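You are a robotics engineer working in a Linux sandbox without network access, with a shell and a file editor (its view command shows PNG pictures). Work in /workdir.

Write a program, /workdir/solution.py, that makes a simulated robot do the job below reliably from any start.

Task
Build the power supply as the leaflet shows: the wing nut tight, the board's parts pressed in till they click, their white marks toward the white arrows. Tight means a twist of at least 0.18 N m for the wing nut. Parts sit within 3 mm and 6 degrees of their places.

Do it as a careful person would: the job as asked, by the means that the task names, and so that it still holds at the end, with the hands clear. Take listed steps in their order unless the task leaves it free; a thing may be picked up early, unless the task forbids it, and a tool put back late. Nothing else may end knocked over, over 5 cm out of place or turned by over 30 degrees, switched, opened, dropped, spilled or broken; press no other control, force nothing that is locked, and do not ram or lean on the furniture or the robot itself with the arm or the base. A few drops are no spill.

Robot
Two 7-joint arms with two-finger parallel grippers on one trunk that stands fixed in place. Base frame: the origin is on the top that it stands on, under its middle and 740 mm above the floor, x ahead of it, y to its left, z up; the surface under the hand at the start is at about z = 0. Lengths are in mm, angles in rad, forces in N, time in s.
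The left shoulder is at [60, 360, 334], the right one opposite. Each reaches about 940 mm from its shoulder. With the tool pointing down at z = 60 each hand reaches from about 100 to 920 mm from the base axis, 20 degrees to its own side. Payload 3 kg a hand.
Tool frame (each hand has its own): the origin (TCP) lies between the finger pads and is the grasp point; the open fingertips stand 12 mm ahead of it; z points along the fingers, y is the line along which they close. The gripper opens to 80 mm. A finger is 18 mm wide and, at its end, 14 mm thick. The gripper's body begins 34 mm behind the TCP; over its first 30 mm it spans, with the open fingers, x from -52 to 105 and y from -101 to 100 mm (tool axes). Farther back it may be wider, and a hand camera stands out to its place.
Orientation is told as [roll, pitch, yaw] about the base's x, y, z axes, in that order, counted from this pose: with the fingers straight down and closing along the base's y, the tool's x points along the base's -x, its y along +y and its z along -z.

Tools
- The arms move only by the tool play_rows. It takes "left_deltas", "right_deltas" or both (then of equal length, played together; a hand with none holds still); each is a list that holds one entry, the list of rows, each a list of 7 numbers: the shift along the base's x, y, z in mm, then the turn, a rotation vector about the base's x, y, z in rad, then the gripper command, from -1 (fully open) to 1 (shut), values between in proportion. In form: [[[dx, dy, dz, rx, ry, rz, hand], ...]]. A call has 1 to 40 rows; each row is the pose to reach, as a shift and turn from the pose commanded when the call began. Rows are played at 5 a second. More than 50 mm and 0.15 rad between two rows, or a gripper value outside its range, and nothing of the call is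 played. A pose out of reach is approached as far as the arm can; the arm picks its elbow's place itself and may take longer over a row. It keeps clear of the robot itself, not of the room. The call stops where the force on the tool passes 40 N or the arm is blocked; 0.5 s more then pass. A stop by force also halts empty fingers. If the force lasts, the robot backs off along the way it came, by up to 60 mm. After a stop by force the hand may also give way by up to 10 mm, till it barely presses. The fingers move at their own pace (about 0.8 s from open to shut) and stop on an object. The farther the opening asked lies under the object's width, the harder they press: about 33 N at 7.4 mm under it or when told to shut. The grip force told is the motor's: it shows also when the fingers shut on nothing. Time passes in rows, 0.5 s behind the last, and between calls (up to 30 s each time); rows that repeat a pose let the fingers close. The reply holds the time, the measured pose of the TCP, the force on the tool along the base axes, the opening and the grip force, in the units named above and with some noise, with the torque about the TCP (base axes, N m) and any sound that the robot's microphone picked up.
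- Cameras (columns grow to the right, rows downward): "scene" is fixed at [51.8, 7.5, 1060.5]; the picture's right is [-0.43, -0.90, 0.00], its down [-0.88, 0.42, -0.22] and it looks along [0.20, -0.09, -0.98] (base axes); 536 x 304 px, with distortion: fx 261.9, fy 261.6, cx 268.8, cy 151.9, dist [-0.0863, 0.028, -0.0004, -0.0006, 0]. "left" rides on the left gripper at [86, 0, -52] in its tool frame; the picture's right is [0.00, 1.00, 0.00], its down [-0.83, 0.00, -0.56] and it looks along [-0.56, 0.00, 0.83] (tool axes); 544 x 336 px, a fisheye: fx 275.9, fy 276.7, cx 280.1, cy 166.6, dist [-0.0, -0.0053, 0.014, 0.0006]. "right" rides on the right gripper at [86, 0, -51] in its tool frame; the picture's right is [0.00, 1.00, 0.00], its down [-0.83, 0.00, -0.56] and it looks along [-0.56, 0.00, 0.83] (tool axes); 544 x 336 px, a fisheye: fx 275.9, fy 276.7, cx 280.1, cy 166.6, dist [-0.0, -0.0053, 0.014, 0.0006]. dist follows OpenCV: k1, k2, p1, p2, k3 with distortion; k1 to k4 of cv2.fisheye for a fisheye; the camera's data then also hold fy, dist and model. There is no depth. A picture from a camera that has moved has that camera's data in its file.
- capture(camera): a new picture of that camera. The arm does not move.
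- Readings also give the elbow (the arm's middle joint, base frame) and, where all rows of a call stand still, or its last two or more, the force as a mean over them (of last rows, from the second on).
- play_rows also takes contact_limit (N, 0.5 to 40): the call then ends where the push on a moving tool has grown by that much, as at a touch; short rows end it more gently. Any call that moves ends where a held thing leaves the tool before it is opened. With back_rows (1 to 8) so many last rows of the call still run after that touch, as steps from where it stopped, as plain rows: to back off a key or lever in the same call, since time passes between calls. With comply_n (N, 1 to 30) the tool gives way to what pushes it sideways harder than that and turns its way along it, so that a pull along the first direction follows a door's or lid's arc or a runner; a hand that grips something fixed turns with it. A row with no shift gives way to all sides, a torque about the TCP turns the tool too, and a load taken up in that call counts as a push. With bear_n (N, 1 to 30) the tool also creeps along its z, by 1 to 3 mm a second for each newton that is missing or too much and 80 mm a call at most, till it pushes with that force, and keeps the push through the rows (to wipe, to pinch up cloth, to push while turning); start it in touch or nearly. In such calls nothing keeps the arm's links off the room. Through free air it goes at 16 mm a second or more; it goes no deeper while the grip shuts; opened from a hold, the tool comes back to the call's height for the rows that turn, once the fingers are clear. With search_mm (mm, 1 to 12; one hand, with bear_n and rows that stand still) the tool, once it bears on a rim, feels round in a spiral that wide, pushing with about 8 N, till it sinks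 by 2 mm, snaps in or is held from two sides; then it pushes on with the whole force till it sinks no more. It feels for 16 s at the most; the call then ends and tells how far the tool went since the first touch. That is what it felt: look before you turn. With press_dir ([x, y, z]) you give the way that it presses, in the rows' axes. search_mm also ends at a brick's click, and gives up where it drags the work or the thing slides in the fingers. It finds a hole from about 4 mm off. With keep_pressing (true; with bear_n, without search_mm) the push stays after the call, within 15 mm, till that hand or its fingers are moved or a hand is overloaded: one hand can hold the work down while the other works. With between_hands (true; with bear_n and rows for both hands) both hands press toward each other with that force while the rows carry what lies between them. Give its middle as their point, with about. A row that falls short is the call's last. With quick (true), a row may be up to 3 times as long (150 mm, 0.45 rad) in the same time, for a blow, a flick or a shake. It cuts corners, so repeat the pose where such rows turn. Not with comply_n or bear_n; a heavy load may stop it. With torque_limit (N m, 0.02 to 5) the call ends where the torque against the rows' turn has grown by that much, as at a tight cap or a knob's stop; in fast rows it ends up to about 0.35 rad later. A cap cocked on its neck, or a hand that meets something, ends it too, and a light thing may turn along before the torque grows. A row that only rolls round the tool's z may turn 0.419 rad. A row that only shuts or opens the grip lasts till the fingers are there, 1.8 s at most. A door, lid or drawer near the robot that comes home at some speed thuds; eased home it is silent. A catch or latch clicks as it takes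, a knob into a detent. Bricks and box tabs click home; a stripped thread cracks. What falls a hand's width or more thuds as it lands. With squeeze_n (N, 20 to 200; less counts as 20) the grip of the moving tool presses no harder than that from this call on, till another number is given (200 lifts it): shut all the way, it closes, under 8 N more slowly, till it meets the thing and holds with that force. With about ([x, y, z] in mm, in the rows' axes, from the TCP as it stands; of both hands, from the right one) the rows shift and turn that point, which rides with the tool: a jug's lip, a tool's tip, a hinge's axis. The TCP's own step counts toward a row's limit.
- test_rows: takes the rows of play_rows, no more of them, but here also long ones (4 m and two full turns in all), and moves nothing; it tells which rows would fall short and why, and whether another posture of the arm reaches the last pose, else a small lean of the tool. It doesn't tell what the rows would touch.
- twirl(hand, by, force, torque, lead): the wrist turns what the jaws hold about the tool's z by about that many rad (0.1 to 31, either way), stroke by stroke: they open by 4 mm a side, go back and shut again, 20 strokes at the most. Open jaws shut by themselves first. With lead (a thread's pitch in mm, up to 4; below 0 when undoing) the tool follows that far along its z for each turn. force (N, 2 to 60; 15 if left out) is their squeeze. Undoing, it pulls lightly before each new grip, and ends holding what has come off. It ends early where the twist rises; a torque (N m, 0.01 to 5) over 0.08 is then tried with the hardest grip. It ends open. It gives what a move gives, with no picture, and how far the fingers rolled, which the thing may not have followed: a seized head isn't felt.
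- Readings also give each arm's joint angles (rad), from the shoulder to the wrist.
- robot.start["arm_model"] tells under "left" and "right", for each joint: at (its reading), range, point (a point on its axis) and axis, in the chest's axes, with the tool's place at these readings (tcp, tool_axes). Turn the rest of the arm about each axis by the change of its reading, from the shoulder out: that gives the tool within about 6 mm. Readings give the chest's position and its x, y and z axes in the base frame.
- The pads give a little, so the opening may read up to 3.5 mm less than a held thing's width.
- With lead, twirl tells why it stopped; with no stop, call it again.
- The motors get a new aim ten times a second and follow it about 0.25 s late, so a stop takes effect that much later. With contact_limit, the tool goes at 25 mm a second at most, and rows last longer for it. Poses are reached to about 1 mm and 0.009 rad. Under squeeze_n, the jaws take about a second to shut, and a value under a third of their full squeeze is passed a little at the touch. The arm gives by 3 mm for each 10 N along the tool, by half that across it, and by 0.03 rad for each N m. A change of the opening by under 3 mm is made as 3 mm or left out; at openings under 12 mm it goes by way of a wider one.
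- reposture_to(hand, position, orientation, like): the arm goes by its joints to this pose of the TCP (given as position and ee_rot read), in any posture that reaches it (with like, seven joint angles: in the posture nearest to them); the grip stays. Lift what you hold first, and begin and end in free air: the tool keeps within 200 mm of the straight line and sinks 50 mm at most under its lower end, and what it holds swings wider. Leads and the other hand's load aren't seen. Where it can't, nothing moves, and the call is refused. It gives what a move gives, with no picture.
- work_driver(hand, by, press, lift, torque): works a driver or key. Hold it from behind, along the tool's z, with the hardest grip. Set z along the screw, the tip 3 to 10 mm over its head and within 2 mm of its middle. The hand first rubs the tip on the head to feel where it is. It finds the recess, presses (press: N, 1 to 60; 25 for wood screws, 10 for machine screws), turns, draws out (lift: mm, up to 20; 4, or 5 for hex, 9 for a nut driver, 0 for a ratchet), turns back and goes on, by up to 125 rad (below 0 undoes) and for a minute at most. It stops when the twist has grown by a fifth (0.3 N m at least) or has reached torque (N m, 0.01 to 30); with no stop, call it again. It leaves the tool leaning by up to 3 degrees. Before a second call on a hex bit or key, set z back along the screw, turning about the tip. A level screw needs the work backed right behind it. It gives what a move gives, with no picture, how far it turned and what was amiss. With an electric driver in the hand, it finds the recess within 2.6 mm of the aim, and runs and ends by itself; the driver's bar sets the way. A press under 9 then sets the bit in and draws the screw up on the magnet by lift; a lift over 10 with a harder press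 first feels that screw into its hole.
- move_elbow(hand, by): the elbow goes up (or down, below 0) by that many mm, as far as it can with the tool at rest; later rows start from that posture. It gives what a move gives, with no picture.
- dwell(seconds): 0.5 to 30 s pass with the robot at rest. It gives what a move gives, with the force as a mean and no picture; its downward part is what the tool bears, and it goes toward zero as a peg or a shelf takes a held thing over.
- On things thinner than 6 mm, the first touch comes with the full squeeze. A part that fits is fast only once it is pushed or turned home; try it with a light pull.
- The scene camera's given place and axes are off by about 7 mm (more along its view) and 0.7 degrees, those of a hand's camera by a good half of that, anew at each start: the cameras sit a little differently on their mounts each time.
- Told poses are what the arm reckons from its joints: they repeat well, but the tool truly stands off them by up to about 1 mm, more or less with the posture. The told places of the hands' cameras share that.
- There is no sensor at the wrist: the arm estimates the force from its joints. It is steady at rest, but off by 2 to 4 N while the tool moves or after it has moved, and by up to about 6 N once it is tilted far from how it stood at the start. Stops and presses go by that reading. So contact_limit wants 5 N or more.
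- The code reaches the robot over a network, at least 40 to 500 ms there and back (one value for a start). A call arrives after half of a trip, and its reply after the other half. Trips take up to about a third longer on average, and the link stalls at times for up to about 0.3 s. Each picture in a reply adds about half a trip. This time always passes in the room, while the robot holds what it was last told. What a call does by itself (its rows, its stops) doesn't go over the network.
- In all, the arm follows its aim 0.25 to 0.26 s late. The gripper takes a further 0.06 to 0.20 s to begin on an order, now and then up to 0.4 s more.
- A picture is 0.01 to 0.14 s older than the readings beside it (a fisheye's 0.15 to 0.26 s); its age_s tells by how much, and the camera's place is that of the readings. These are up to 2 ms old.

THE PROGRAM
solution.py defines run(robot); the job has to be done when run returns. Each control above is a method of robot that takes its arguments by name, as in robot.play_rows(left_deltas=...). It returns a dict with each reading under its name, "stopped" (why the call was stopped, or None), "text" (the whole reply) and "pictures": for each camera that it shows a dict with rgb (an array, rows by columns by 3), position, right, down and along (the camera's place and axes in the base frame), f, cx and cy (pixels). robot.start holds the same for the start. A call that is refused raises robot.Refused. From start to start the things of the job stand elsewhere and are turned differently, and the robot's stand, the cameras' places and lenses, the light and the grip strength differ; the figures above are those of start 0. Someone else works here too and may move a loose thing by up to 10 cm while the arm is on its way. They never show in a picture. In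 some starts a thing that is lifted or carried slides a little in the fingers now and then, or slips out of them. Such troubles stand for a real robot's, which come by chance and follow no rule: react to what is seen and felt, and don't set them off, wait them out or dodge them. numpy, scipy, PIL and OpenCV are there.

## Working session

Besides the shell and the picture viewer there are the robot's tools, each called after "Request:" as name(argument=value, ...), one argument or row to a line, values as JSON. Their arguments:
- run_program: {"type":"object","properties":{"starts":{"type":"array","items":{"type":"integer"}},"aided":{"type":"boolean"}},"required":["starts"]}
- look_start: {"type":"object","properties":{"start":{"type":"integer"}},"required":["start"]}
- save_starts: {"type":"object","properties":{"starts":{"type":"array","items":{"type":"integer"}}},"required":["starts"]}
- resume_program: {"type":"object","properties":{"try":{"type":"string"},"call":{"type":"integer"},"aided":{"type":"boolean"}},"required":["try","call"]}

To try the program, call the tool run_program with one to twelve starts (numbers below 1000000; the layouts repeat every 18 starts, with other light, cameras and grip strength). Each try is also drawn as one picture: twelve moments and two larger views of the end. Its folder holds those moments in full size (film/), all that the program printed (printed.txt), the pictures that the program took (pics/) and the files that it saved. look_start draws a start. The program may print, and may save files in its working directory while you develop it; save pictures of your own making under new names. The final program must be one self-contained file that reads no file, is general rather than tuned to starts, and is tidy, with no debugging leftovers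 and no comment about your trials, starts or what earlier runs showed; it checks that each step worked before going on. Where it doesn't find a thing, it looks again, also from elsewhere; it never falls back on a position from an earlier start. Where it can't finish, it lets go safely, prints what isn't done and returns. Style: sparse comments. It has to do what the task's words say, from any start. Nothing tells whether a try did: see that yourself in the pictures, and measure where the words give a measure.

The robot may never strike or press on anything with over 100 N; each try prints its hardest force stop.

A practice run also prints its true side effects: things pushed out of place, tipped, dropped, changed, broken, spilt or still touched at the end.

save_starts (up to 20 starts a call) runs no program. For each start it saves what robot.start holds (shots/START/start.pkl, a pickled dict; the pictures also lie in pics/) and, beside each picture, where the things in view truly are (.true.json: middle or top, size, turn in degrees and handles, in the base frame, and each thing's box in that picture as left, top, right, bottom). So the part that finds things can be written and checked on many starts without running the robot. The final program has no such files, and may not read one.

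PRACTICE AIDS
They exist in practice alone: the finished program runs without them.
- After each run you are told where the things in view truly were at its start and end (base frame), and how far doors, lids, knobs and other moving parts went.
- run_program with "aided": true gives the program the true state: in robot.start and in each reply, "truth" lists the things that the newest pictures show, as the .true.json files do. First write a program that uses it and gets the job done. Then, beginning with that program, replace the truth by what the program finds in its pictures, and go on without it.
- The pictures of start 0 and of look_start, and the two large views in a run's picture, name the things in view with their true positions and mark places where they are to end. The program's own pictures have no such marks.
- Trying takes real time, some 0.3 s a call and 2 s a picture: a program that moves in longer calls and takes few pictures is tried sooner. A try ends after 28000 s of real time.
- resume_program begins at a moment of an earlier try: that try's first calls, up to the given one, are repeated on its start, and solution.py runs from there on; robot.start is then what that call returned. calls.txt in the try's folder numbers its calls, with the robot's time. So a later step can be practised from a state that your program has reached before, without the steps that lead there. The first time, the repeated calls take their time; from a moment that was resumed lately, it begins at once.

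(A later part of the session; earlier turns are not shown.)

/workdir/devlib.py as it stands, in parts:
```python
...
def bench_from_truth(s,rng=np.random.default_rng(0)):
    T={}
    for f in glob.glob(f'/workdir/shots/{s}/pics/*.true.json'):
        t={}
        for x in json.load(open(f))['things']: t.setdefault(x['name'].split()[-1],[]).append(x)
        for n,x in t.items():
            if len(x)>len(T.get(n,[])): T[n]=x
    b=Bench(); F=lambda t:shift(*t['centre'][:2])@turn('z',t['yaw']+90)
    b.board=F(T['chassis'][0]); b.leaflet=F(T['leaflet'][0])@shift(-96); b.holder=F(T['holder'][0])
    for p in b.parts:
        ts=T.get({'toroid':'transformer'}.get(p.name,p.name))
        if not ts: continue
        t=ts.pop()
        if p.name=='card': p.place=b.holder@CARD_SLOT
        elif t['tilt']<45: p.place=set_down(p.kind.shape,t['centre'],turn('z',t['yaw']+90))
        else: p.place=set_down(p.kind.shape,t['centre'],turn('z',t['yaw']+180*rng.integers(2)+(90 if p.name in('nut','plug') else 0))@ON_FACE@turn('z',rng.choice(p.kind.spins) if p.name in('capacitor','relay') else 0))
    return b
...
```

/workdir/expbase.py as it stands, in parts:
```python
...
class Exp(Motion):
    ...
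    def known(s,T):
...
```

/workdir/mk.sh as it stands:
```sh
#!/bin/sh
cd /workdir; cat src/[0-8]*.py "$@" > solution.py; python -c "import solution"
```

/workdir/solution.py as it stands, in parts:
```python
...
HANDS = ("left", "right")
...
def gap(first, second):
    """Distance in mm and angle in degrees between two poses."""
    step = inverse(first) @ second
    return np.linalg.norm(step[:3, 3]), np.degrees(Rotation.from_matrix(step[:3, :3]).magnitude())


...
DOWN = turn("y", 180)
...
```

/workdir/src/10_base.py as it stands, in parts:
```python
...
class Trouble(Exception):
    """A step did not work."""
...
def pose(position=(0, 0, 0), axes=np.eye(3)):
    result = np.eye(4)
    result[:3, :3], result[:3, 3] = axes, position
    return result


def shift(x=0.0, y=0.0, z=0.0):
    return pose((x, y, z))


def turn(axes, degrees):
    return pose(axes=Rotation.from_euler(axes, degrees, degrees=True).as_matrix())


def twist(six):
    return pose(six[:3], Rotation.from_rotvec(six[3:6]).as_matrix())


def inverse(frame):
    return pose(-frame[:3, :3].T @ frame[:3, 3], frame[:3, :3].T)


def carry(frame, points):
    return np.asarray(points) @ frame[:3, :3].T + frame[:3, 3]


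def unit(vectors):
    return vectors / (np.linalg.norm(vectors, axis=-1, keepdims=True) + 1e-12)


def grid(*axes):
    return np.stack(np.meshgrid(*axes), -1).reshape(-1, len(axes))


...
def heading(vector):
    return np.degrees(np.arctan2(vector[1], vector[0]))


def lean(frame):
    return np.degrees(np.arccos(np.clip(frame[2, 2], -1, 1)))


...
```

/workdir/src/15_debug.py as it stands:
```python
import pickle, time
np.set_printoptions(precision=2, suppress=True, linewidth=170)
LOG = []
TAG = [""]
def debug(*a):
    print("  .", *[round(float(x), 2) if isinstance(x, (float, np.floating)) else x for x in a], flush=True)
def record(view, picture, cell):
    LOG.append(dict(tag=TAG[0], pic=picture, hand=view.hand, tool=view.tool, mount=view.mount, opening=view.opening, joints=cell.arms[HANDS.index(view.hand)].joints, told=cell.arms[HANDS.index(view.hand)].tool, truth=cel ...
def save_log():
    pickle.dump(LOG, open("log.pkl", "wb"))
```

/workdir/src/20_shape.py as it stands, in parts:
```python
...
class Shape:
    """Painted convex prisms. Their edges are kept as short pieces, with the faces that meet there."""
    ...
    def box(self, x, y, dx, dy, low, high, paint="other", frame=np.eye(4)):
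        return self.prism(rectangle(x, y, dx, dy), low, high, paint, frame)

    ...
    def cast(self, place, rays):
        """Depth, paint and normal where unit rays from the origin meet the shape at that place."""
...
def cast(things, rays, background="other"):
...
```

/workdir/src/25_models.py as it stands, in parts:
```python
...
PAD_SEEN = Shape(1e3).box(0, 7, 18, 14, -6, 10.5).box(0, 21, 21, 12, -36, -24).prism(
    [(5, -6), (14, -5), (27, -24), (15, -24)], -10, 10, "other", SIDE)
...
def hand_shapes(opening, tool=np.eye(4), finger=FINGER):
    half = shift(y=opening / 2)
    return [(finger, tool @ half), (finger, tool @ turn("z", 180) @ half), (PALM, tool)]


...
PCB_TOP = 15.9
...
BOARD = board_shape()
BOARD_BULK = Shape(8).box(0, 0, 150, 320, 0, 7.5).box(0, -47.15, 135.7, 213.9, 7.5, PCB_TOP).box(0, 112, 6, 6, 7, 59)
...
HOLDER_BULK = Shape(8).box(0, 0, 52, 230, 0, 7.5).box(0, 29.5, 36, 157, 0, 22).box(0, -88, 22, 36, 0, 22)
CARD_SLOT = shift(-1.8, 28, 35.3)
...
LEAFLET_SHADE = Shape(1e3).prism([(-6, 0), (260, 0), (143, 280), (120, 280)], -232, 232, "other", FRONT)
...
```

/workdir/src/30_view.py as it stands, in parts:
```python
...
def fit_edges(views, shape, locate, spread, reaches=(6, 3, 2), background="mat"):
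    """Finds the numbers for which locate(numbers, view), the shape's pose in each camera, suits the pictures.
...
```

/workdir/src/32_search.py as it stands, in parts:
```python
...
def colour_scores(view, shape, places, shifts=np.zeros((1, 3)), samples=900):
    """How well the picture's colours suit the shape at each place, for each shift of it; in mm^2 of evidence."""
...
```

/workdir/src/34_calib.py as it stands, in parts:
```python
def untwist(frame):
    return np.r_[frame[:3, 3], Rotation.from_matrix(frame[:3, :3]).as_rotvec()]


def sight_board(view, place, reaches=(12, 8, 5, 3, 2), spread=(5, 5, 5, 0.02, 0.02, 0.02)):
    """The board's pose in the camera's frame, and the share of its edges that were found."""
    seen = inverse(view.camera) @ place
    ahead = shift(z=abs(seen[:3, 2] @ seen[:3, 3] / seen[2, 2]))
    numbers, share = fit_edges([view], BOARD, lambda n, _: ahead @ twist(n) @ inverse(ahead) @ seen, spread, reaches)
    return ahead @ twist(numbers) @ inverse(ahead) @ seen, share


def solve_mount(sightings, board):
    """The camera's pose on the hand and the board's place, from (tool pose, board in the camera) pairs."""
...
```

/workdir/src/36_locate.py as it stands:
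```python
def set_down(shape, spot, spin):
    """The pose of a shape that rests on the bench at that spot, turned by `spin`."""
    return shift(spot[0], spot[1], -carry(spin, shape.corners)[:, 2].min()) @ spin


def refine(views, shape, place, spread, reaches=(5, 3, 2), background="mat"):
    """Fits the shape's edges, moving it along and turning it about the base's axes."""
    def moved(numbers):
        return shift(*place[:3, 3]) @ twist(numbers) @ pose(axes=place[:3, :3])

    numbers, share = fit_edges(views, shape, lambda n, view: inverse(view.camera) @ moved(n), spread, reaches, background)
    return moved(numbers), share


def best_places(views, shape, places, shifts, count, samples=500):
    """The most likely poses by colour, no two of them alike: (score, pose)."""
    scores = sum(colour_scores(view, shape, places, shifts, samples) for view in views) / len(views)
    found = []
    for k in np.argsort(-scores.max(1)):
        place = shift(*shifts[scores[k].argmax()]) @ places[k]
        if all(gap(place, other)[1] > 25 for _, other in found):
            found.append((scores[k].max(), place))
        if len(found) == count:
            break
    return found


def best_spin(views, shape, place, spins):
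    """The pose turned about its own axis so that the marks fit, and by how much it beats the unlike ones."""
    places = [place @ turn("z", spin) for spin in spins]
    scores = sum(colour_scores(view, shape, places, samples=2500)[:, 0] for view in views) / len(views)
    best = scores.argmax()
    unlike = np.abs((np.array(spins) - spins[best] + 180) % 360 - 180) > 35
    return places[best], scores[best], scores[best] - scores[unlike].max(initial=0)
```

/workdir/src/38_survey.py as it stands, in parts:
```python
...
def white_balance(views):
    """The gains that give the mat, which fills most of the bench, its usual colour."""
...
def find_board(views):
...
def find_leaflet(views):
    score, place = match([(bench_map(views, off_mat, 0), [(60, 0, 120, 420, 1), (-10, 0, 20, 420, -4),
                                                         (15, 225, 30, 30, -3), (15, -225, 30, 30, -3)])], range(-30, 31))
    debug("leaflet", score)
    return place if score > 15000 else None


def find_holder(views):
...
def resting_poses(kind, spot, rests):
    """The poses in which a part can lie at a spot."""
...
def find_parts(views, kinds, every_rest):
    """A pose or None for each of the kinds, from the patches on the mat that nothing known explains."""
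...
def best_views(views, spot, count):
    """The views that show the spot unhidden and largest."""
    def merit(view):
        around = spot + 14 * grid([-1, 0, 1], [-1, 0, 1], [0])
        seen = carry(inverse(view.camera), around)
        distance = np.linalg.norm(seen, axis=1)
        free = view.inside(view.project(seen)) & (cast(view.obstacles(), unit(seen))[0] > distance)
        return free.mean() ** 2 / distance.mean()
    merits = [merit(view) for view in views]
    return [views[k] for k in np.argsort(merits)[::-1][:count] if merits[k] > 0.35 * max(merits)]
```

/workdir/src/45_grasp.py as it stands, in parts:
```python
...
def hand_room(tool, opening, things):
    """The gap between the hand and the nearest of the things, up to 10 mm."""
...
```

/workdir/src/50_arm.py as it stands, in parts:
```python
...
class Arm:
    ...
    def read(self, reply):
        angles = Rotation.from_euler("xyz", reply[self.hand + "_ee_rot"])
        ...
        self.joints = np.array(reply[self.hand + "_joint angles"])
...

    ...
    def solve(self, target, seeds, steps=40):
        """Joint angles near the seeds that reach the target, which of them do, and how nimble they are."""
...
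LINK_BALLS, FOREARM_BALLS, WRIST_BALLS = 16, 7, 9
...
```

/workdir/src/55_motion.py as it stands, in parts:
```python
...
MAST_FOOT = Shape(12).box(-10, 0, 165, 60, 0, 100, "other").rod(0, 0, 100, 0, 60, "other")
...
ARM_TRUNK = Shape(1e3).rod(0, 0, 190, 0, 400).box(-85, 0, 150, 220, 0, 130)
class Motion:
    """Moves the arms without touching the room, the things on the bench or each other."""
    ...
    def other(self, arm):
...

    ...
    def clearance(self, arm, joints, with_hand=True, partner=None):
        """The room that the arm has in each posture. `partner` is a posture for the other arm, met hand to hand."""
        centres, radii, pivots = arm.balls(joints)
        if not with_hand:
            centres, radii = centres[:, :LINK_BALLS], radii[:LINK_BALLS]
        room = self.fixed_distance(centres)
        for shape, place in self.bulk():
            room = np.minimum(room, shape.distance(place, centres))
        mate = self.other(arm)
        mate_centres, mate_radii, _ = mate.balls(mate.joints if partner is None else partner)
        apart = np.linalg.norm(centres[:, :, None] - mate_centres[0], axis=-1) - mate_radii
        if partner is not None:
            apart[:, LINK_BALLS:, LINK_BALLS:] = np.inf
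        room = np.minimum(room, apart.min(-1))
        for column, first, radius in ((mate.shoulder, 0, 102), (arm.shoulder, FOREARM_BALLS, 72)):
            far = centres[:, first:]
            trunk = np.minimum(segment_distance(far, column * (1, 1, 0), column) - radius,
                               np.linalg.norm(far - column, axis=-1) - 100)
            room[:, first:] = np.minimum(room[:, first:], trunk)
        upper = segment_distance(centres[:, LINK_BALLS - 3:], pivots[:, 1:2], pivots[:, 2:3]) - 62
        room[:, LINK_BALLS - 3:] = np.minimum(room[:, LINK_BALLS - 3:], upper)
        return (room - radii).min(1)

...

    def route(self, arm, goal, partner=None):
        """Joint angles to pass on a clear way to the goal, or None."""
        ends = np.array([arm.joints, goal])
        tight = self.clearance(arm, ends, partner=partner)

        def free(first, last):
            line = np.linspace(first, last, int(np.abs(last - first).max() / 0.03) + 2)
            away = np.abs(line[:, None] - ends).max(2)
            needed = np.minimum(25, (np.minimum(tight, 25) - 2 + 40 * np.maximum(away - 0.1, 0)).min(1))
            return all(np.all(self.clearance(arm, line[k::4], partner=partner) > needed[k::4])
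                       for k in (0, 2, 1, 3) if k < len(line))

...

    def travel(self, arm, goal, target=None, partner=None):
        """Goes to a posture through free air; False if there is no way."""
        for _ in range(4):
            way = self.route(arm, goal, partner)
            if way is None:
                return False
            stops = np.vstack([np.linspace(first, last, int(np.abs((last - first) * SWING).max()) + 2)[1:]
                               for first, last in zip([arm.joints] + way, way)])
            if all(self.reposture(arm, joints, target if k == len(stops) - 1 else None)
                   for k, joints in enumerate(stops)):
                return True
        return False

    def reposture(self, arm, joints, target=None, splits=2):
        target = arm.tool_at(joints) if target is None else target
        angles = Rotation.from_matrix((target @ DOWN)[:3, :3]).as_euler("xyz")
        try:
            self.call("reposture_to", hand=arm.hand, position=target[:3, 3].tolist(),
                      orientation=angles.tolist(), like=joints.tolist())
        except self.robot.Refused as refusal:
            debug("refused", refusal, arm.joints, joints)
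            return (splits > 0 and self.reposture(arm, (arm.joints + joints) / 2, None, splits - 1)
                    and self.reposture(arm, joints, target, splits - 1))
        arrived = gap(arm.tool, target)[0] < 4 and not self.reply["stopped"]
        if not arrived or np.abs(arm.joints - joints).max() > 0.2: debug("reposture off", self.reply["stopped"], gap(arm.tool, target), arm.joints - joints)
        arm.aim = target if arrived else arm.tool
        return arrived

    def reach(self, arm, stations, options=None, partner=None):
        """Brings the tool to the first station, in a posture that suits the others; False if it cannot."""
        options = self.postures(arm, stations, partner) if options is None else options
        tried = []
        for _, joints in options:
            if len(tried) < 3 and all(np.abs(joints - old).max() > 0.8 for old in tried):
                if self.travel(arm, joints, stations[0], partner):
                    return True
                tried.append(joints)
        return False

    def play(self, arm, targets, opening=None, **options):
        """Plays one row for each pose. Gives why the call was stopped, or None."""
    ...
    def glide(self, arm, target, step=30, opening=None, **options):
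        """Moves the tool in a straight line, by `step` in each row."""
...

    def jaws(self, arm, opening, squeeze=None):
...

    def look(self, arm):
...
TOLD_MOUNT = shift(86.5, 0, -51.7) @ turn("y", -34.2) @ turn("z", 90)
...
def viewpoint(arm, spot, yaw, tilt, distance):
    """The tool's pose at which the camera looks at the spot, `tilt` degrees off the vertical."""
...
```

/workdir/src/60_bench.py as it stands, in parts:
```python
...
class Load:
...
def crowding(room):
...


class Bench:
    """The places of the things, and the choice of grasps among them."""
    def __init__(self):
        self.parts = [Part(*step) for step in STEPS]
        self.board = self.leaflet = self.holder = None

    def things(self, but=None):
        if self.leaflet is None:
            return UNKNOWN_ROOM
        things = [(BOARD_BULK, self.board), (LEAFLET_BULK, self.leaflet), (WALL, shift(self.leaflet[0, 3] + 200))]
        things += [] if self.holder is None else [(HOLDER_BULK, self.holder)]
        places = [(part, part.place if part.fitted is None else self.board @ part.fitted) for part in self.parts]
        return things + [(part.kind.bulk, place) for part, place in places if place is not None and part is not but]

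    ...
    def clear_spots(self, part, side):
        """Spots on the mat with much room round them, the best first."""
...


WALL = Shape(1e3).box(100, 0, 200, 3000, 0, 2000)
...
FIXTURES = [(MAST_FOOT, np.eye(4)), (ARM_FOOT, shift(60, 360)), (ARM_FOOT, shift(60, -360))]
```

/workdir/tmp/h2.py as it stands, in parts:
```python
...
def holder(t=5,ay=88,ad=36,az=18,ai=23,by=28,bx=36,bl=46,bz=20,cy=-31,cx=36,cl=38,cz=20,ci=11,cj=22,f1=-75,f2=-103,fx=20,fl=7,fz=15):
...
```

```bash
cd /workdir; python - <<'E'
s=open('src/55_motion.py').read()
s=s.replace("""        if partner is not None:
            apart[:, LINK_BALLS:, LINK_BALLS:] = np.inf
""","").replace("`partner` is a posture for the other arm, met hand to hand.","`partner` is a planned posture of the other arm.")
s=s.replace("def route(self, arm, goal, partner=None)","def route(self, arm, goal)").replace("self.clearance(arm, ends, partner=partner)","self.clearance(arm, ends)").replace("line[k::4], partner=partner)","line[k::4])")
s=s.replace("def travel(self, arm, goal, target=None, partner=None)","def travel(self, arm, goal, target=None)").replace("self.route(arm, goal, partner)","self.route(arm, goal)")
s=s.replace("def reach(self, arm, stations, options=None, partner=None)","def reach(self, arm, stations, options=None)").replace("self.postures(arm, stations, partner) if","self.postures(arm, stations) if").replace("stations[0], partner):\n                    return True","stations[0]):\n                    return True")
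s=s.replace('''        angles = Rotation.from_matrix((target @ DOWN)[:3, :3]).as_euler("xyz")
''','''        axes = (target @ DOWN)[:3, :3]
        angles = [np.arctan2(axes[2, 1], axes[2, 2]), -np.arcsin(np.clip(axes[2, 0], -1, 1)), np.arctan2(axes[1, 0], axes[0, 0])]
''').replace("orientation=angles.tolist()","orientation=[float(angle) for angle in angles]")
open('src/55_motion.py','w').write(s)
s=open('src/36_locate.py').read()
a=s.index('def refine'); b=s.index('def best_places')
s=s[:a]+'''def refine(views, shape, place, spread, reaches=(5, 3, 2), background="mat", axes=np.eye(4)):
    """Fits the shape's edges, moving it along and turning it about the given axes."""
    pivot = pose(place[:3, 3], axes[:3, :3])
    within = inverse(pivot) @ place
    numbers, share = fit_edges(views, shape, lambda n, view: inverse(view.camera) @ pivot @ twist(n) @ within,
                               spread, reaches, background)
    return pivot @ twist(numbers) @ within, share


'''+s[b:]+'''

def evidence(views, kind, place):
    """The colour score of a part for each mm^2 of its outline: about 2 where it is, below 0 on the bare mat."""
    scores = [colour_scores(view, kind.shape, [place], samples=1500)[0, 0] for view in views]
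    return np.mean(scores) / np.prod(np.sort(np.ptp(kind.shape.corners, axis=0)) ** (0.5, 0.5, 1))


ANY_TURN = [pose(axes=axes) for axes in Rotation.random(700, random_state=0).as_matrix()]


def locate(views, kind, spot, reach, heights=(0,)):
    """The pose of a part that lies or leans near the spot, and a mark for how well it fits."""
    steps = np.linspace(-reach, reach, 11)
    shifts, found = grid(steps, steps, heights), []
    for poses, count, spread, merit in ((resting_poses(kind, spot, kind.rests), 3, (2, 2, 0.7, 0.03, 0.03, 0.15), 1.0),
                                        ([set_down(kind.shape, spot, spin) for spin in ANY_TURN], 4, (2, 2, 2, 0.2, 0.2, 0.2), 0.9)):
        for _, place in best_places(views, kind.shape, poses, shifts, count, 250):
            place = best_spin(views, kind.shape, place, kind.spins)[0]
            place = refine(views, kind.shape, place, (2, 2, 1.5, 0.15, 0.15, 0.2), (7, 5, 3))[0] if merit < 1 else place
            place = refine(views, kind.shape, place, spread, (7, 5, 3))[0]
            place = best_spin(views, kind.shape, place, kind.spins)[0]
            place, share = refine(views, kind.shape, place, spread, (3, 2))
            found.append((merit * share * evidence(views, kind, place), share, place))
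        if max(found, key=lambda fit: fit[0])[1] > 0.72:
            break
    debug("locate", [(round(m, 2), round(s, 2), round(lean(p))) for m, s, p in np.array(found, object)])
    mark, _, place = max(found, key=lambda fit: fit[0])
    return mark, place
'''
open('src/36_locate.py','w').write(s)
E
cat > src/70_looking.py <<'E'

# ---------------------------------------------------------------- looking

class Lost(Trouble):
    """A part is not where it was thought to be."""


class Looking(Motion, Bench):
    """Keeps the knowledge of the bench up to date."""

    def __init__(self, robot):
        Motion.__init__(self, robot)
        Bench.__init__(self)

    def bulk(self):
        return self.things()

    def park(self, arm):
        spot = shift(330, arm.side * 520, 340) @ DOWN
        if gap(arm.tool, spot)[0] > 20 and not self.reach(arm, [spot]):
            self.glide(arm, shift(z=60) @ arm.aim)
            self.reach(arm, [spot])

    def by_reach(self, spot):
        return sorted(self.arms, key=lambda arm: -arm.side * spot[1])

    def look_from(self, arm, spot, yaw, tilt, distance):
        """A list with the view from there, empty if the arm cannot get there."""
        return [self.look(arm)] if self.reach(arm, [viewpoint(arm, spot, yaw, tilt, distance)]) else []

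    def overview(self, yaw=0):
        views = []
        for arm in self.arms:
            self.park(self.other(arm))
            for x, y in ((400, 90), (230, 100), (250, 420), (420, 400)):
                TAG[0] = "survey"
                views += self.look_from(arm, (x, y * arm.side, 0), yaw, 0, 420)
        return views

    def hide_known(self, views, but=None):
        hiding = [thing for thing in self.things(but) if thing[0] is not WALL]
        for view in views:
            view.hiding = hiding

    def mask_known(self, views):
        masks = [(MAST_FOOT, np.eye(4)), (ARM_TRUNK, shift(60, 360)), (ARM_TRUNK, shift(60, -360))]
        masks += [(shape, place) for shape, place in ((BOARD_BULK, self.board), (LEAFLET_SHADE, self.leaflet),
                                                      (HOLDER_BULK, self.holder)) if place is not None]
        masks += [(part.kind.bulk, part.place) for part in self.parts if part.place is not None]
        masks += [(part.kind.bulk, self.board @ part.fitted) for part in self.parts if part.fitted is not None]
        for view in views:
            view.hiding = masks

    def survey(self):
        """Finds the board, the leaflet, the holder and the parts, and learns how the cameras sit."""
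        for arm in self.arms:
            self.glide(arm, shift(z=max(0, 350 - arm.tool[2, 3])) @ arm.aim)
        views = []
        for yaw in (0, 50, -50):
            fresh = self.overview(yaw)
            for arm in self.arms:
                own = [view for view in fresh if view.hand == arm.hand]
                if own and yaw == 0:
                    arm.balance = white_balance(own)
                    for view in own:
                        view.rgb = (view.rgb * arm.balance).astype(np.float32)
            views += fresh
            self.board = None
            self.mask_known(views)
            self.board = find_board(views)
            self.mask_known(views)
            self.leaflet = None if self.board is None else find_leaflet(views)
            if self.leaflet is not None:
                break
        else:
            raise Trouble("the board and its leaflet are not found")
        self.board = on_bench(self.board)
        self.margin = [(Shape(1e3).box(300, 0, 700, 1400, 0, 60), np.eye(4))]
        for arm in self.arms[::-1]:
            self.park(self.other(arm))
            self.calibrate(arm)
        self.margin = []
        for view in views:
            view.mount = self.arms[HANDS.index(view.hand)].mount
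        self.mask_known(views)
        self.holder = find_holder(views)
        self.spot_parts(views, False)

    def calibrate(self, arm):
        sightings, middle = [], carry(self.board, (0, -40, PCB_TOP))
        TAG[0] = "calib"
        for yaw, tilt, distance in ((0, 34, 175), (85, 25, 175), (0, 0, 200), (-85, 25, 175), (-170 * arm.side, 25, 185)):
            for view in self.look_from(arm, middle, yaw, tilt, distance):
                seen, share = sight_board(view, self.board)
                debug("calib", share)
                sightings += [(view.tool, seen)] if share > 0.35 else []
        if len(sightings) < 3:
            raise Trouble("the board is not seen well enough")
        arm.mount, self.board = solve_mount(sightings, self.board)

    def spot_parts(self, views, every_rest):
        """Looks in the views for the parts whose places are not known."""
        def missing():
            return [part for part in self.parts if part.place is None and part.fitted is None]

        self.mask_known(views)
        for card in [part for part in missing() if part.name == "card" and self.holder is not None]:
            near = best_views(views, self.holder[:3, 3], 3)
            place = best_spin(near, card.kind.shape, self.holder @ CARD_SLOT, card.kind.spins)[0]
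            debug("card", evidence(near, card.kind, place))
            card.place = place if not every_rest or evidence(near, card.kind, place) > 0.1 else None
        for rests in (every_rest, True):
            self.mask_known(views)
            parts = missing()
            for part, place in zip(parts, find_parts(views, [part.kind for part in parts], rests) if parts else []):
                part.place = place

    def close_views(self, part):
        """Two near views of a part from different sides, one of them toward its top if it lies."""
        spot, axis = part.place[:3, 3], part.place[:3, 2]
        for arm in self.by_reach(spot):
            self.park(self.other(arm))
            natural = heading(spot - arm.shoulder)
            first = heading(-axis) if abs(axis[2]) < 0.7 and len(part.kind.spins) > 2 else natural
            first = heading(part.place[:3, 0]) + 30 if part.name == "card" else first
            views, yaws = [], []
            TAG[0] = "inspect " + part.name
            for tilt, distance in ((36, 160), (15, 200)):
                for yaw in first + np.array([0, 40, -40, 110, -110, 180, 75, -75, 145, -145]):
                    if len(views) < 2 and all(np.cos(np.radians(yaw - old)) < 0.4 for old in yaws):
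                        camera = (viewpoint(arm, spot, yaw, tilt, distance) @ TOLD_MOUNT)[:3, 3]
                        hidden = cast([(shape, shift(*-camera) @ place) for shape, place in self.things(part)],
                                      unit(spot - camera)[None])[0][0] < distance - 5
                        found = [] if hidden else self.look_from(arm, spot, yaw, tilt, distance)
                        views, yaws = views + found, yaws + [yaw] * len(found)
            if views:
                return arm, views
        raise Trouble("no hand gets a view of it")

    def inspect(self, part):
        """Measures where a part lies. Gives the arm that is over it."""
        arm, views = self.close_views(part)
        self.hide_known(views, part)
        if part.name == "card" and lean(part.place) < 20:
            place = best_spin(views, part.kind.shape, part.place, part.kind.spins)[0]
            place, share = refine(views, part.kind.shape, place, (2, 2, 1, 0.05, 0.05, 0.05), (8, 5, 3, 2))
            mark = share * evidence(views, part.kind, place)
        else:
            mark, place = locate(views, part.kind, part.place[:3, 3], 9)
        debug("inspect", part.name, mark, place[:3, 3], lean(place), self.truly(part, place))
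        if mark < 0.2:
            raise Lost("it is not where it was")
        part.place = place
        return arm

    def truly(self, part, place):
        name = {"toroid": "transformer"}.get(part.name, part.name)
        near = [place[:3, 3] - t["centre"] for t in self.reply.get("truth") or [] if t["name"].split()[-1] == name]
        return min(near, key=np.linalg.norm) if near else None

    def sight(self, arm, view):
        """Brings the board's place up to date from a near view."""
        view.hiding = [thing for thing in self.things() if thing[0] not in (BOARD_BULK, WALL)]
        if arm.load:
            view.hiding.append((arm.load.part.kind.bulk, view.tool @ arm.load.held))
        board, share = refine([view], BOARD, self.board, (2, 2, 0.7, 0.002, 0.002, 0.02), (8, 5, 3, 2))
        debug("board", share, untwist(inverse(self.board) @ board) * [1, 1, 1, 57, 57, 57])
        self.board = board


def on_bench(place):
    return shift(*place[:2, 3]) @ turn("z", heading(place[:, 0]))
E
cat > src/75_handling.py <<'E'

# ---------------------------------------------------------------- picking up and handing over

SQUEEZE = 200


class Handling(Looking):
    """Gets parts into the grasps in which they can be fitted."""

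    def fetch(self, part):
        """Gives the arm that then holds the part."""
        for _ in range(3):
            nearest = self.inspect(part)
            plans = self.plans(part)
            for arm in (nearest, self.other(nearest)):
                self.park(self.other(arm))
                choice = self.choose(arm, part, plans)
                if choice:
                    (_, grasp, opening, final), postures, meeting = choice
                    debug("plan", arm.hand, grasp.way, grasp.tool[:3, 3], grasp.cost, opening, final and (final.way, final.tool[2, 3], final.cost))
                    self.pick(arm, part, grasp, opening, postures)
                    return self.hand_over(arm, final, *meeting) if final else arm
            self.lay_elsewhere(part)
        raise Trouble("no way to take it")

    def pick_postures(self, arm, part, grasp):
        return self.postures(arm, [part.place @ grasp.tool @ shift(z=-back) for back in (75, 0)])

    def choose(self, arm, part, plans):
        """The best of the first few plans that the arms can carry out, with the postures for it."""
        def awkward(plan):
            tool = part.place @ plan[1].tool
            return plan[0] + 0.15 * (1 + tool[:2, 0] @ unit(tool[:2, 3] - arm.shoulder[:2]))

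        choices = []
        for plan in sorted(plans, key=awkward)[:14]:
            _, grasp, _, final = plan
            postures = self.pick_postures(arm, part, grasp)
            fitting = postures and self.fitting_way(self.other(arm) if final else arm, part, inverse((final or grasp).tool),
                                                    (final or grasp).width, self.parked(arm) if final else None)
            meeting = fitting and (self.meeting(arm, grasp, final) if final else (0,))
            if meeting:
                choices.append((plan[0] + postures[0][0] + fitting[0] + meeting[0], plan, postures, meeting[1:]))
                debug("choice", plan[0], postures[0][0], fitting[0], meeting[0])
                if len(choices) == 3 or choices[-1][0] < plans[0][0] + (3.5 if final else 1.8):
                    break
        return min(choices, key=lambda choice: choice[0])[1:] if choices else None

    def parked(self, arm):
        return arm.solve(shift(330, arm.side * 520, 340) @ DOWN, [0.3 * arm.side, -0.5, 0, 2.4, 0, 1.2, 0])[0][0]

    def fitting_way(self, arm, part, held, width, partner=None):
        """The cost, the home and the postures above it for a part that is held so; None if there is no way."""
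        things, ways = self.things(part), []
        homes = [(hand_room(home @ inverse(held), width + 7, things), home) for home in self.homes(part, held)]
        homes = [(crowding(room) + 0.2 * (home @ inverse(held))[0, 0], home) for room, home in homes if room > 0.3]
        for cost, home in sorted(homes, key=lambda option: option[0]):
            tool = home @ inverse(held)
            postures = self.postures(arm, [shift(z=part.kind.travel + 50) @ tool, tool], partner)
            if postures:
                ways.append((cost + postures[0][0], home, postures))
                if len(ways) == 2 or postures[0][0] < 1:
                    break
        return min(ways, key=lambda way: way[0], default=None)

    def meeting(self, giver, lift, final):
        """Where the hands can meet: cost, the giver's pose and its postures; None if nowhere."""
        taker, (to_giver, to_taker) = self.other(giver), (-lift.tool[:3, 2], -final.tool[:3, 2])
        between = unit(to_giver - to_taker)
        upward = to_giver + to_taker + 1e-3 * lift.tool[:3, 0]
        upward = unit(upward - between * (upward @ between))
        level = pose(axes=np.array([np.cross(between, upward) * giver.side, between * giver.side, upward]))
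        found = []
        for x, z, roll, yaw in MEETINGS:
            place = shift(x, 0, z) @ turn("z", yaw) @ turn("y", roll) @ level
            giving = self.postures(giver, [place @ lift.tool @ shift(z=-back) for back in (0, 100)])
            taking = giving and self.postures(taker, [place @ final.tool @ shift(z=-back) for back in (115, 0)], giving[0][1])
            if taking:
                found.append((giving[0][0] + taking[0][0], place @ lift.tool, giving))
                if found[-1][0] < 2.2 or len(found) == 4:
                    break
        return min(found, key=lambda option: option[0], default=None)

    def close_in(self, arm, part, place, grasp, backs, spread, hiding):
        """Moves the open hand onto a part in stages, looking at each. Gives the part's pose."""
        views, shape = [], part.kind.shape
        background = "mat" if place[2, 3] < 30 else "other"
        for back, further in zip(backs, backs[1:] + (None,)):
            views.append(self.look(arm))
            views[-1].hiding = hiding
            if len(views) == 1:
                steps = np.linspace(-12, 12, 17)
                place = best_places(views, shape, [place], grid(steps, steps, [0]) @ views[0].tool[:3, :3].T
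                                    if background == "other" else grid(steps, steps, [0]), 1, 1200)[0][1] if False else place
            fitted, share = refine(views[-2:], shape, place, spread, (7, 4, 2), background)
            debug("close_in", back, share, evidence(views[-1:], part.kind, fitted), untwist(inverse(place) @ fitted) * [1, 1, 1, 57, 57, 57], self.truly(part, fitted))
            if share * evidence(views[-1:], part.kind, fitted) < 0.1 and back > 0:
                raise Lost("it has gone")
            place = fitted
            if further is not None:
                stopped = self.glide(arm, place @ grasp.tool @ shift(z=-further), 5 if further == 0 else 20,
                                     **({"contact_limit": 9} if further == 0 else {}))
                short = (inverse(arm.tool) @ place @ grasp.tool)[2, 3] - further
                if stopped:
                    debug("stopped", stopped, short)
                    if short > 2.5:
                        self.glide(arm, arm.tool @ shift(z=-60))
                        raise Lost("the fingers met something on the way to it")
                    self.glide(arm, arm.tool @ shift(z=-0.8))
        return place

    def grip(self, arm, part, place, grasp):
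        """Shuts the jaws, which centre and square the part."""
        self.jaws(arm, 0, 25)
        astray = untwist(inverse(arm.tool) @ place @ grasp.tool)
        debug("grip", arm.opening, grasp.width, astray * [1, 1, 1, 57, 57, 57], self.reply[arm.hand + "_grip_force"])
        arm.load = Load(part, twist(astray * (1, 0, 1, 0, 1, 0)) @ inverse(grasp.tool), grasp.width)
        return max(grasp.width - 4, 0.4) < arm.opening < grasp.width + 2

    def pick(self, arm, part, grasp, opening, postures):
        TAG[0] = "pick " + part.name
        above = part.place @ grasp.tool @ shift(z=-75)
        self.jaws(arm, opening)
        if not self.reach(arm, [above], postures):
            raise Trouble("the hand does not get above it")
        hiding = [thing for thing in self.things(part) if thing[0] is not WALL]
        part.place = self.close_in(arm, part, part.place, grasp, (75, 28, 0), (1.5, 1.5, 0.4, 0.01, 0.01, 0.03), hiding)
        if not self.grip(arm, part, part.place, grasp):
            arm.load = None
            self.jaws(arm, opening)
            self.glide(arm, arm.aim @ shift(z=-75))
            raise Trouble("the jaws did not close on it as they should")
        part.place = None
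        self.glide(arm, shift(z=14) @ arm.aim, 7)
        self.glide(arm, shift(z=25) @ arm.aim @ shift(z=-45))
        self.check_load(arm)

    def check_load(self, arm):
        """Measures how the part sits in the jaws. Gives the view."""
        load, view = arm.load, self.look(arm)
        kind = load.part.kind
        if arm.opening < max(load.width - 5, 0.4):
            arm.load = None
            raise Lost("it slipped out of the jaws")
        place = view.tool @ load.held
        fitted, share = refine([view], kind.shape, place, (0.4, 0.3, 0.4, 0.01, 0.03, 0.02), (6, 3, 2), "other", view.tool)
        step = untwist(inverse(view.tool @ shift(*load.held[:3, 3])) @ fitted @ inverse(load.held) @ shift(*load.held[:3, 3]))
        debug("load", arm.opening, share, evidence([view], kind, fitted), step * [1, 1, 1, 57, 57, 57], self.truly(load.part, fitted))
        load.held = inverse(view.tool) @ fitted
        return view

    def hand_over(self, giver, final, giving, postures):
        taker, part = self.other(giver), giver.load.part
        TAG[0] = "handover " + part.name
        self.jaws(taker, final.width + HANDOVER_PLAY)
        if not self.reach(giver, [giving], postures):
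            raise Trouble("the hands cannot meet")
        self.check_load(giver)
        place = giver.tool @ giver.load.held
        if not self.reach(taker, [place @ final.tool @ shift(z=-back) for back in (115, 0)]):
            raise Trouble("the hands cannot meet")
        self.glide(taker, place @ final.tool @ shift(z=-65))
        hiding = hand_shapes(giver.opening, giver.tool, PAD_SEEN)
        place = self.close_in(taker, part, place, final, (65, 25, 0), (1.2, 1.2, 1.2, 0.015, 0.015, 0.015), hiding)
        if not self.grip(taker, part, place, final):
            taker.load = None
            self.jaws(taker, final.width + HANDOVER_PLAY)
            self.glide(taker, taker.aim @ shift(z=-115))
            raise Trouble("the second hand did not close on it as it should")
        debug("forces", giver.force, taker.force)
        self.jaws(giver, giver.load.width + HANDOVER_PLAY)
        giver.load = None
        self.glide(giver, giver.aim @ shift(z=-30), 10)
        self.glide(giver, giver.aim @ shift(z=-70))
        self.park(giver)
        self.check_load(taker)
        return taker

    def lay_elsewhere(self, part):
        for arm in self.by_reach(part.place[:3, 3]):
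            self.park(self.other(arm))
            for _, grasp, opening in self.shifts(part)[:10]:
                postures = self.pick_postures(arm, part, grasp)
                if postures:
                    lying = part.place
                    self.pick(arm, part, grasp, opening, postures)
                    return self.lay_down(arm, lying)
        raise Trouble("no hand gets at it")

    def lay_down(self, arm, lying):
        """Lays the held part on a clear spot of the mat, turned as in `lying` but for its yaw."""
        part, held, opening = arm.load.part, arm.load.held, arm.load.width + 10
        for spot in self.clear_spots(part, arm.side)[:60:4]:
            for yaw in (0, 90, -90, 180):
                place = set_down(part.kind.shape, spot, turn("z", yaw) @ pose(axes=lying[:3, :3]))
                tool = place @ inverse(held)
                if hand_room(tool, opening, self.things(part) + FIXTURES) > 9 and self.reach(arm, [shift(z=80) @ tool, tool]):
                    self.glide(arm, shift(z=10) @ tool)
                    self.glide(arm, shift(z=0.3) @ tool, 3, contact_limit=7)
                    self.jaws(arm, opening)
                    arm.load, part.place = None, place
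                    self.glide(arm, arm.aim @ shift(z=-75))
                    return
        raise Trouble("there is no clear spot to lay it on")


MEETINGS = [(x, z, roll, yaw) for yaw in (0, 30, -30) for x, z in ((330, 170), (390, 260), (260, 230)) for roll in (0, -35, 35)]
E
cat > src/80_fitting.py <<'E'

# ---------------------------------------------------------------- fitting

class Assembly(Handling):
    def fit(self, arm):
        part, load = arm.load.part, arm.load
        kind = part.kind
        TAG[0] = "fit " + part.name
        way = self.fitting_way(arm, part, load.held, load.width)
        if not way:
            raise Trouble("the hand does not get to its socket")
        in_board = inverse(self.board) @ way[1]

        def goal(height):
            return self.board @ shift(z=height) @ in_board @ inverse(load.held)

        def height():
            return (inverse(self.board) @ arm.tool @ load.held)[2, 3] - kind.seated

        def tell(what):
            now = inverse(self.board @ in_board) @ arm.tool @ load.held
            text = self.reply["text"]
            debug(what, now[:3, 3], arm.force, arm.opening, self.reply["stopped"], "|", [l for l in text.splitlines() if not l.startswith(("left_", "right_", "time", "chest"))][:4])

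        if not self.reach(arm, [goal(kind.travel + 50)], way[2]):
            raise Trouble("the hand does not get above its socket")
        self.sight(arm, self.check_load(arm))
        self.glide(arm, goal(kind.travel + 5))
        self.sight(arm, self.check_load(arm))
        self.glide(arm, goal(kind.travel + 3))
        self.glide(arm, goal(-2 if part.name != "nut" else kind.travel - 3), 2, contact_limit=8)
        tell("touch")
        self.look(arm)
        if part.name != "nut" and height() > kind.travel - 2:
            self.play(arm, [arm.aim] * 4, bear_n=20, search_mm=3)
            tell("search")
            self.look(arm)
        if part.socket != "stud":
            self.play(arm, [arm.aim] * 10, bear_n=30)
            tell("press")
            self.look(arm)
        if part.name == "nut":
            for k in range(3):
                self.play(arm, [arm.aim @ turn("z", 20 * j) for j in range(1, 4)] + [arm.aim @ turn("z", 60)], bear_n=4)
                tell("turn")
            self.look(arm)
        self.jaws(arm, load.width + 7)
        tell("open")
        arm.load, part.fitted = None, in_board
        self.glide(arm, shift(z=70) @ arm.aim)
        self.look(arm)
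        debug("fitted", self.truly(part, self.board @ in_board))
E
python - <<'E'
s=open('/workdir/src/60_bench.py').read()
s=s.replace("self.board = self.leaflet = self.holder = None\n","self.board = self.leaflet = self.holder = None\n        self.margin = []\n").replace("        things += [] if self.holder is None else [(HOLDER_BULK, self.holder)]","        things += self.margin if self.holder is None else [(HOLDER_BULK, self.holder)]")
open('/workdir/src/60_bench.py','w').write(s)
E
cat > exp.py <<'E'
import traceback
def run(robot):
    t0=time.time(); c=Assembly(robot)
    try:
        c.survey(); debug('surveyed',time.time()-t0,c.reply['time'],[p.name for p in c.parts if p.place is None])
        for part in c.parts:
            if part.name in ('nut',): continue
            print('==',part.name,round(time.time()-t0),c.reply['time'])
            try: c.fit(c.fetch(part))
            except Trouble as e:
                print('TROUBLE',part.name,e)
                if any(a.load for a in c.arms): break
    except Exception: print(traceback.format_exc())
    finally: save_log()
    print('\n'*30,'end',time.time()-t0,c.reply['time'])
E
./mk.sh exp.py
```

```text
(no output)
```

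Request:
run_program(
  starts=[6,8],
  aided=true,
)

```text
start 6: the program ran to its end; ended at 89 s after 54 calls; force stops 0; side effects: none; picture: runs/012_start6/film.png
truly, at the start (base frame, mm): transformer seat middle [324.0, 280.0, 8.0], turned 96.0 degrees; toroid transformer middle [468.0, 117.0, 14.0], turned 2.0 degrees; clamp disc middle [281.0, 155.0, 8.0], turned 129.0 degrees; wing nut middle [505.0, 262.0, 7.0], turned -94.0 degrees; can capacitor middle [475.0, -100.0, 13.0], turned -162.0 degrees; can capacitor middle [436.0, -535.0, 13.0], turned -134.0 degrees; regulator card middle [291.0, -369.0, 35.0], turned -91.0 degrees; heat sink middle [188.0, -112.0, 11.0], turned -29.0 degrees; cartridge fuse middle [350.0, -468.0, 5.0], turned -77.0 degrees; plug-in relay middle [357.0, -592.0, 14.0], turned 65.0 degrees; pointer knob middle [488.0, -379.0, 10.0], turned -71.0 degrees; terminal plug middle [254.0, -530.0, 8.0], turned 105.0 degrees; power supply leaflet middle [617.0, -63.0, 133.0], turned -89.0 degrees; parts holder middle [294.0, -397.0, 11.0], turned -91.0 degrees; power supply chassis middle [335.0, -80.0, 30.0], turned -90.0 degrees
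truly, at the end (base frame, mm): transformer seat middle [324.0, 280.0, 8.0], turned 96.0 degrees; toroid transformer middle [468.0, 117.0, 14.0], turned 2.0 degrees; clamp disc middle [281.0, 155.0, 8.0], turned 129.0 degrees; wing nut middle [505.0, 262.0, 7.0], turned -94.0 degrees; can capacitor middle [475.0, -100.0, 13.0], turned -162.0 degrees; can capacitor middle [436.0, -535.0, 13.0], turned -134.0 degrees; regulator card middle [291.0, -369.0, 35.0], turned -91.0 degrees; heat sink middle [188.0, -112.0, 11.0], turned -29.0 degrees; cartridge fuse middle [350.0, -468.0, 5.0], turned -77.0 degrees; plug-in relay middle [357.0, -592.0, 14.0], turned 65.0 degrees; pointer knob middle [488.0, -379.0, 10.0], turned -71.0 degrees; terminal plug middle [254.0, -530.0, 8.0], turned 105.0 degrees; power supply chassis middle [335.0, -80.0, 30.0], turned -90.0 degrees; power supply leaflet middle [617.0, -63.0, 133.0], turned -89.0 degrees; parts holder middle [294.0, -397.0, 11.0], turned -91.0 degrees
  . board 51514.38
  . leaflet 42888.51
  . calib 0.86
  . calib 0.92
  . calib 0.88
  . calib 0.89
  . calib 0.89
  . calib 0.87
  . calib 0.92
  . calib 0.89
  . calib 0.88
  . calib 0.88
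  . holder 10294.15
Traceback (most recent call last):
  File "solution.py", line 1872, in run
    c.survey(); debug('surveyed',time.time()-t0,c.reply['time'],[p.name for p in c.parts if p.place is None])
    ~~~~~~~~^^
  File "solution.py", line 1523, in survey
    self.spot_parts(views, False)
    ~~~~~~~~~~~~~~~^^^^^^^^^^^^^^
  File "solution.py", line 1545, in spot_parts
    place = best_spin(near, card.kind.shape, self.holder @ CARD_SLOT, card.kind.spins)[0]
            ~~~~~~~~~^^^^^^^^^^^^^^^^^^^^^^^^^^^^^^^^^^^^^^^^^^^^^^^^^^^^^^^^^^^^^^^^^
  File "solution.py", line 679, in best_spin
    scores = sum(colour_scores(view, shape, places, samples=2500)[:, 0] for view in views) / len(views)
             ~~~~~~~~~~~~~~~~~~~~~~~~~~~~~~~~~~~~~~~~~~~~~~~~~~~~~~~~~~~~~~~~~~~~~~~~~~~~~~^~~~~~~~~~~~
ZeroDivisionError: division by zero































 end 38.181299448013306 88.4

start 8: the program ran to its end; ended at 84 s after 56 calls; force stops 0; side effects: none; picture: runs/012_start8/film.png
truly, at the start (base frame, mm): transformer seat middle [105.0, 240.0, 8.0], turned 71.0 degrees; toroid transformer middle [356.0, 389.0, 14.0], turned 101.0 degrees; clamp disc middle [523.0, 229.0, 8.0], turned 156.0 degrees; wing nut middle [546.0, 353.0, 7.0], turned 16.0 degrees; can capacitor middle [73.0, -196.0, 13.0], turned 125.0 degrees; can capacitor middle [173.0, -281.0, 13.0], turned 105.0 degrees; regulator card middle [257.0, -267.0, 35.0], turned -90.0 degrees; heat sink middle [367.0, -266.0, 11.0], turned -99.0 degrees; cartridge fuse middle [306.0, -314.0, 5.0], turned -61.0 degrees; plug-in relay middle [269.0, -424.0, 19.0], turned -78.0 degrees; pointer knob middle [529.0, -375.0, 10.0], turned 44.0 degrees; terminal plug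 middle [174.0, -142.0, 8.0], turned -157.0 degrees; power supply leaflet middle [559.0, -47.0, 133.0], turned -84.0 degrees; parts holder middle [260.0, -295.0, 11.0], turned -90.0 degrees
truly, at the end (base frame, mm): transformer seat middle [105.0, 240.0, 8.0], turned 71.0 degrees; toroid transformer middle [356.0, 389.0, 14.0], turned 101.0 degrees; wing nut middle [546.0, 353.0, 7.0], turned 16.0 degrees; can capacitor middle [73.0, -196.0, 13.0], turned 125.0 degrees; can capacitor middle [173.0, -281.0, 13.0], turned 105.0 degrees; regulator card middle [257.0, -267.0, 35.0], turned -90.0 degrees; heat sink middle [367.0, -266.0, 11.0], turned -99.0 degrees; cartridge fuse middle [306.0, -314.0, 5.0], turned -61.0 degrees; plug-in relay middle [269.0, -424.0, 19.0], turned -78.0 degrees; pointer knob middle [529.0, -375.0, 10.0], turned 44.0 degrees; terminal plug middle [174.0, -142.0, 8.0], turned -157.0 degrees; power supply chassis middle [285.0, 20.0, 30.0], turned -90.0 degrees; power supply leaflet middle [559.0, -47.0, 133.0], turned -84.0 degrees; parts holder middle [260.0, -295.0, 11.0], turned -90.0 degrees
  . board 59008.96
  . leaflet 46891.17
  . calib 0.88
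  . calib 0.94
  . calib 0.92
  . calib 0.88
  . calib 0.89
  . calib 0.9
  . calib 0.94
  . calib 0.92
  . calib 0.93
  . calib 0.9
  . holder 10043.07
Traceback (most recent call last):
  File "solution.py", line 1872, in run
    c.survey(); debug('surveyed',time.time()-t0,c.reply['time'],[p.name for p in c.parts if p.place is None])
    ~~~~~~~~^^
  File "solution.py", line 1523, in survey
    self.spot_parts(views, False)
    ~~~~~~~~~~~~~~~^^^^^^^^^^^^^^
  File "solution.py", line 1545, in spot_parts
    place = best_spin(near, card.kind.shape, self.holder @ CARD_SLOT, card.kind.spins)[0]
            ~~~~~~~~~^^^^^^^^^^^^^^^^^^^^^^^^^^^^^^^^^^^^^^^^^^^^^^^^^^^^^^^^^^^^^^^^^
  File "solution.py", line 679, in best_spin
    scores = sum(colour_scores(view, shape, places, samples=2500)[:, 0] for view in views) / len(views)
             ~~~~~~~~~~~~~~~~~~~~~~~~~~~~~~~~~~~~~~~~~~~~~~~~~~~~~~~~~~~~~~~~~~~~~~~~~~~~~~^~~~~~~~~~~~
ZeroDivisionError: division by zero































 end 37.211777210235596 83.8
```

```bash
cd /workdir; sed -i 's/near = best_views(views, self.holder\[:3, 3\], 3)/near = best_views(views, (self.holder @ CARD_SLOT @ shift(z=12))[:3, 3], 3)/' src/70_looking.py; sed -i 's/if merits\[k\] > 0.35/if merits[k] >= 0.35/' src/38_survey.py; wc -l solution.py; python -m pyflakes solution.py 2>&1 | head
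python - <<'E'
s=open('/workdir/src/15_debug.py').read()
s=s.replace('''def debug(*a):
    print("  .", *[round(float(x), 2) if isinstance(x, (float, np.floating)) else x for x in a], flush=True)''','''np.set_printoptions(legacy="1.25")
DBG = open("dbg.txt", "w") if __name__ not in ("prod",) else None
def debug(*a):
    print("  .", *[round(float(x), 2) if isinstance(x, (float, np.floating)) else x for x in a], flush=True, file=DBG)''')
s=s.replace('time=cell.reply["time"]))','time=cell.reply["time"], balance=cell.arms[HANDS.index(view.hand)].balance, board=getattr(cell, "board", None), load=[a.load and (a.load.part.name, a.load.held) for a in cell.arms], tools=[(a.tool, a.opening) for a in cell.arms], parts=[(p.name, p.place, p.fitted) for p in cell.parts], fixed=(cell.leaflet, cell.holder)))')
open('/workdir/src/15_debug.py','w').write(s)
s=open('/workdir/exp.py').read()
s=s.replace("print('==',","debug('==',").replace("print('TROUBLE',part.name,e)","print('TROUBLE',part.name,e); debug('TROUBLE',part.name,e)").replace("'\\n'*30,","")
open('/workdir/exp.py','w').write(s)
E
./mk.sh exp.py
```

```text
1882 solution.py
python3.13: No module named pyflakes
```

Request:
run_program(
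  starts=[6],
  aided=true,
)

```text
start 6: the program ran to its end; ended at 248 s after 148 calls; force stops 0; side effects: psu can is still touched; picture: runs/013_start6/film.png
truly, at the start (base frame, mm): transformer seat middle [324.0, 280.0, 8.0], turned 96.0 degrees; toroid transformer middle [468.0, 117.0, 14.0], turned 2.0 degrees; clamp disc middle [281.0, 155.0, 8.0], turned 129.0 degrees; wing nut middle [505.0, 262.0, 7.0], turned -94.0 degrees; can capacitor middle [475.0, -100.0, 13.0], turned -162.0 degrees; can capacitor middle [436.0, -535.0, 13.0], turned -134.0 degrees; regulator card middle [291.0, -369.0, 35.0], turned -91.0 degrees; heat sink middle [188.0, -112.0, 11.0], turned -29.0 degrees; cartridge fuse middle [350.0, -468.0, 5.0], turned -77.0 degrees; plug-in relay middle [357.0, -592.0, 14.0], turned 65.0 degrees; pointer knob middle [488.0, -379.0, 10.0], turned -71.0 degrees; terminal plug middle [254.0, -530.0, 8.0], turned 105.0 degrees; power supply leaflet middle [617.0, -63.0, 133.0], turned -89.0 degrees; parts holder middle [294.0, -397.0, 11.0], turned -91.0 degrees; power supply chassis middle [335.0, -80.0, 30.0], turned -90.0 degrees
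truly, at the end (base frame, mm): transformer seat middle [335.0, 32.0, 16.0], turned 36.0 degrees; toroid transformer middle [336.0, 32.0, 26.0], turned 31.0 degrees; clamp disc middle [281.0, 155.0, 8.0], turned 129.0 degrees; wing nut middle [505.0, 262.0, 7.0], turned -94.0 degrees; can capacitor middle [475.0, -100.0, 13.0], turned -162.0 degrees; can capacitor middle [383.0, 7.0, 249.0], turned -62.0 degrees; regulator card middle [291.0, -369.0, 35.0], turned -91.0 degrees; heat sink middle [188.0, -112.0, 11.0], turned -29.0 degrees; cartridge fuse middle [350.0, -468.0, 5.0], turned -77.0 degrees; plug-in relay middle [357.0, -592.0, 14.0], turned 65.0 degrees; pointer knob middle [488.0, -379.0, 10.0], turned -71.0 degrees; terminal plug middle [254.0, -530.0, 8.0], turned 105.0 degrees; power supply chassis middle [335.0, -80.0, 30.0], turned -90.0 degrees; power supply leaflet middle [617.0, -63.0, 133.0], turned -89.0 degrees
TROUBLE disc it has gone
TROUBLE capacitor it has gone
end 121.06255626678467 247.5
```

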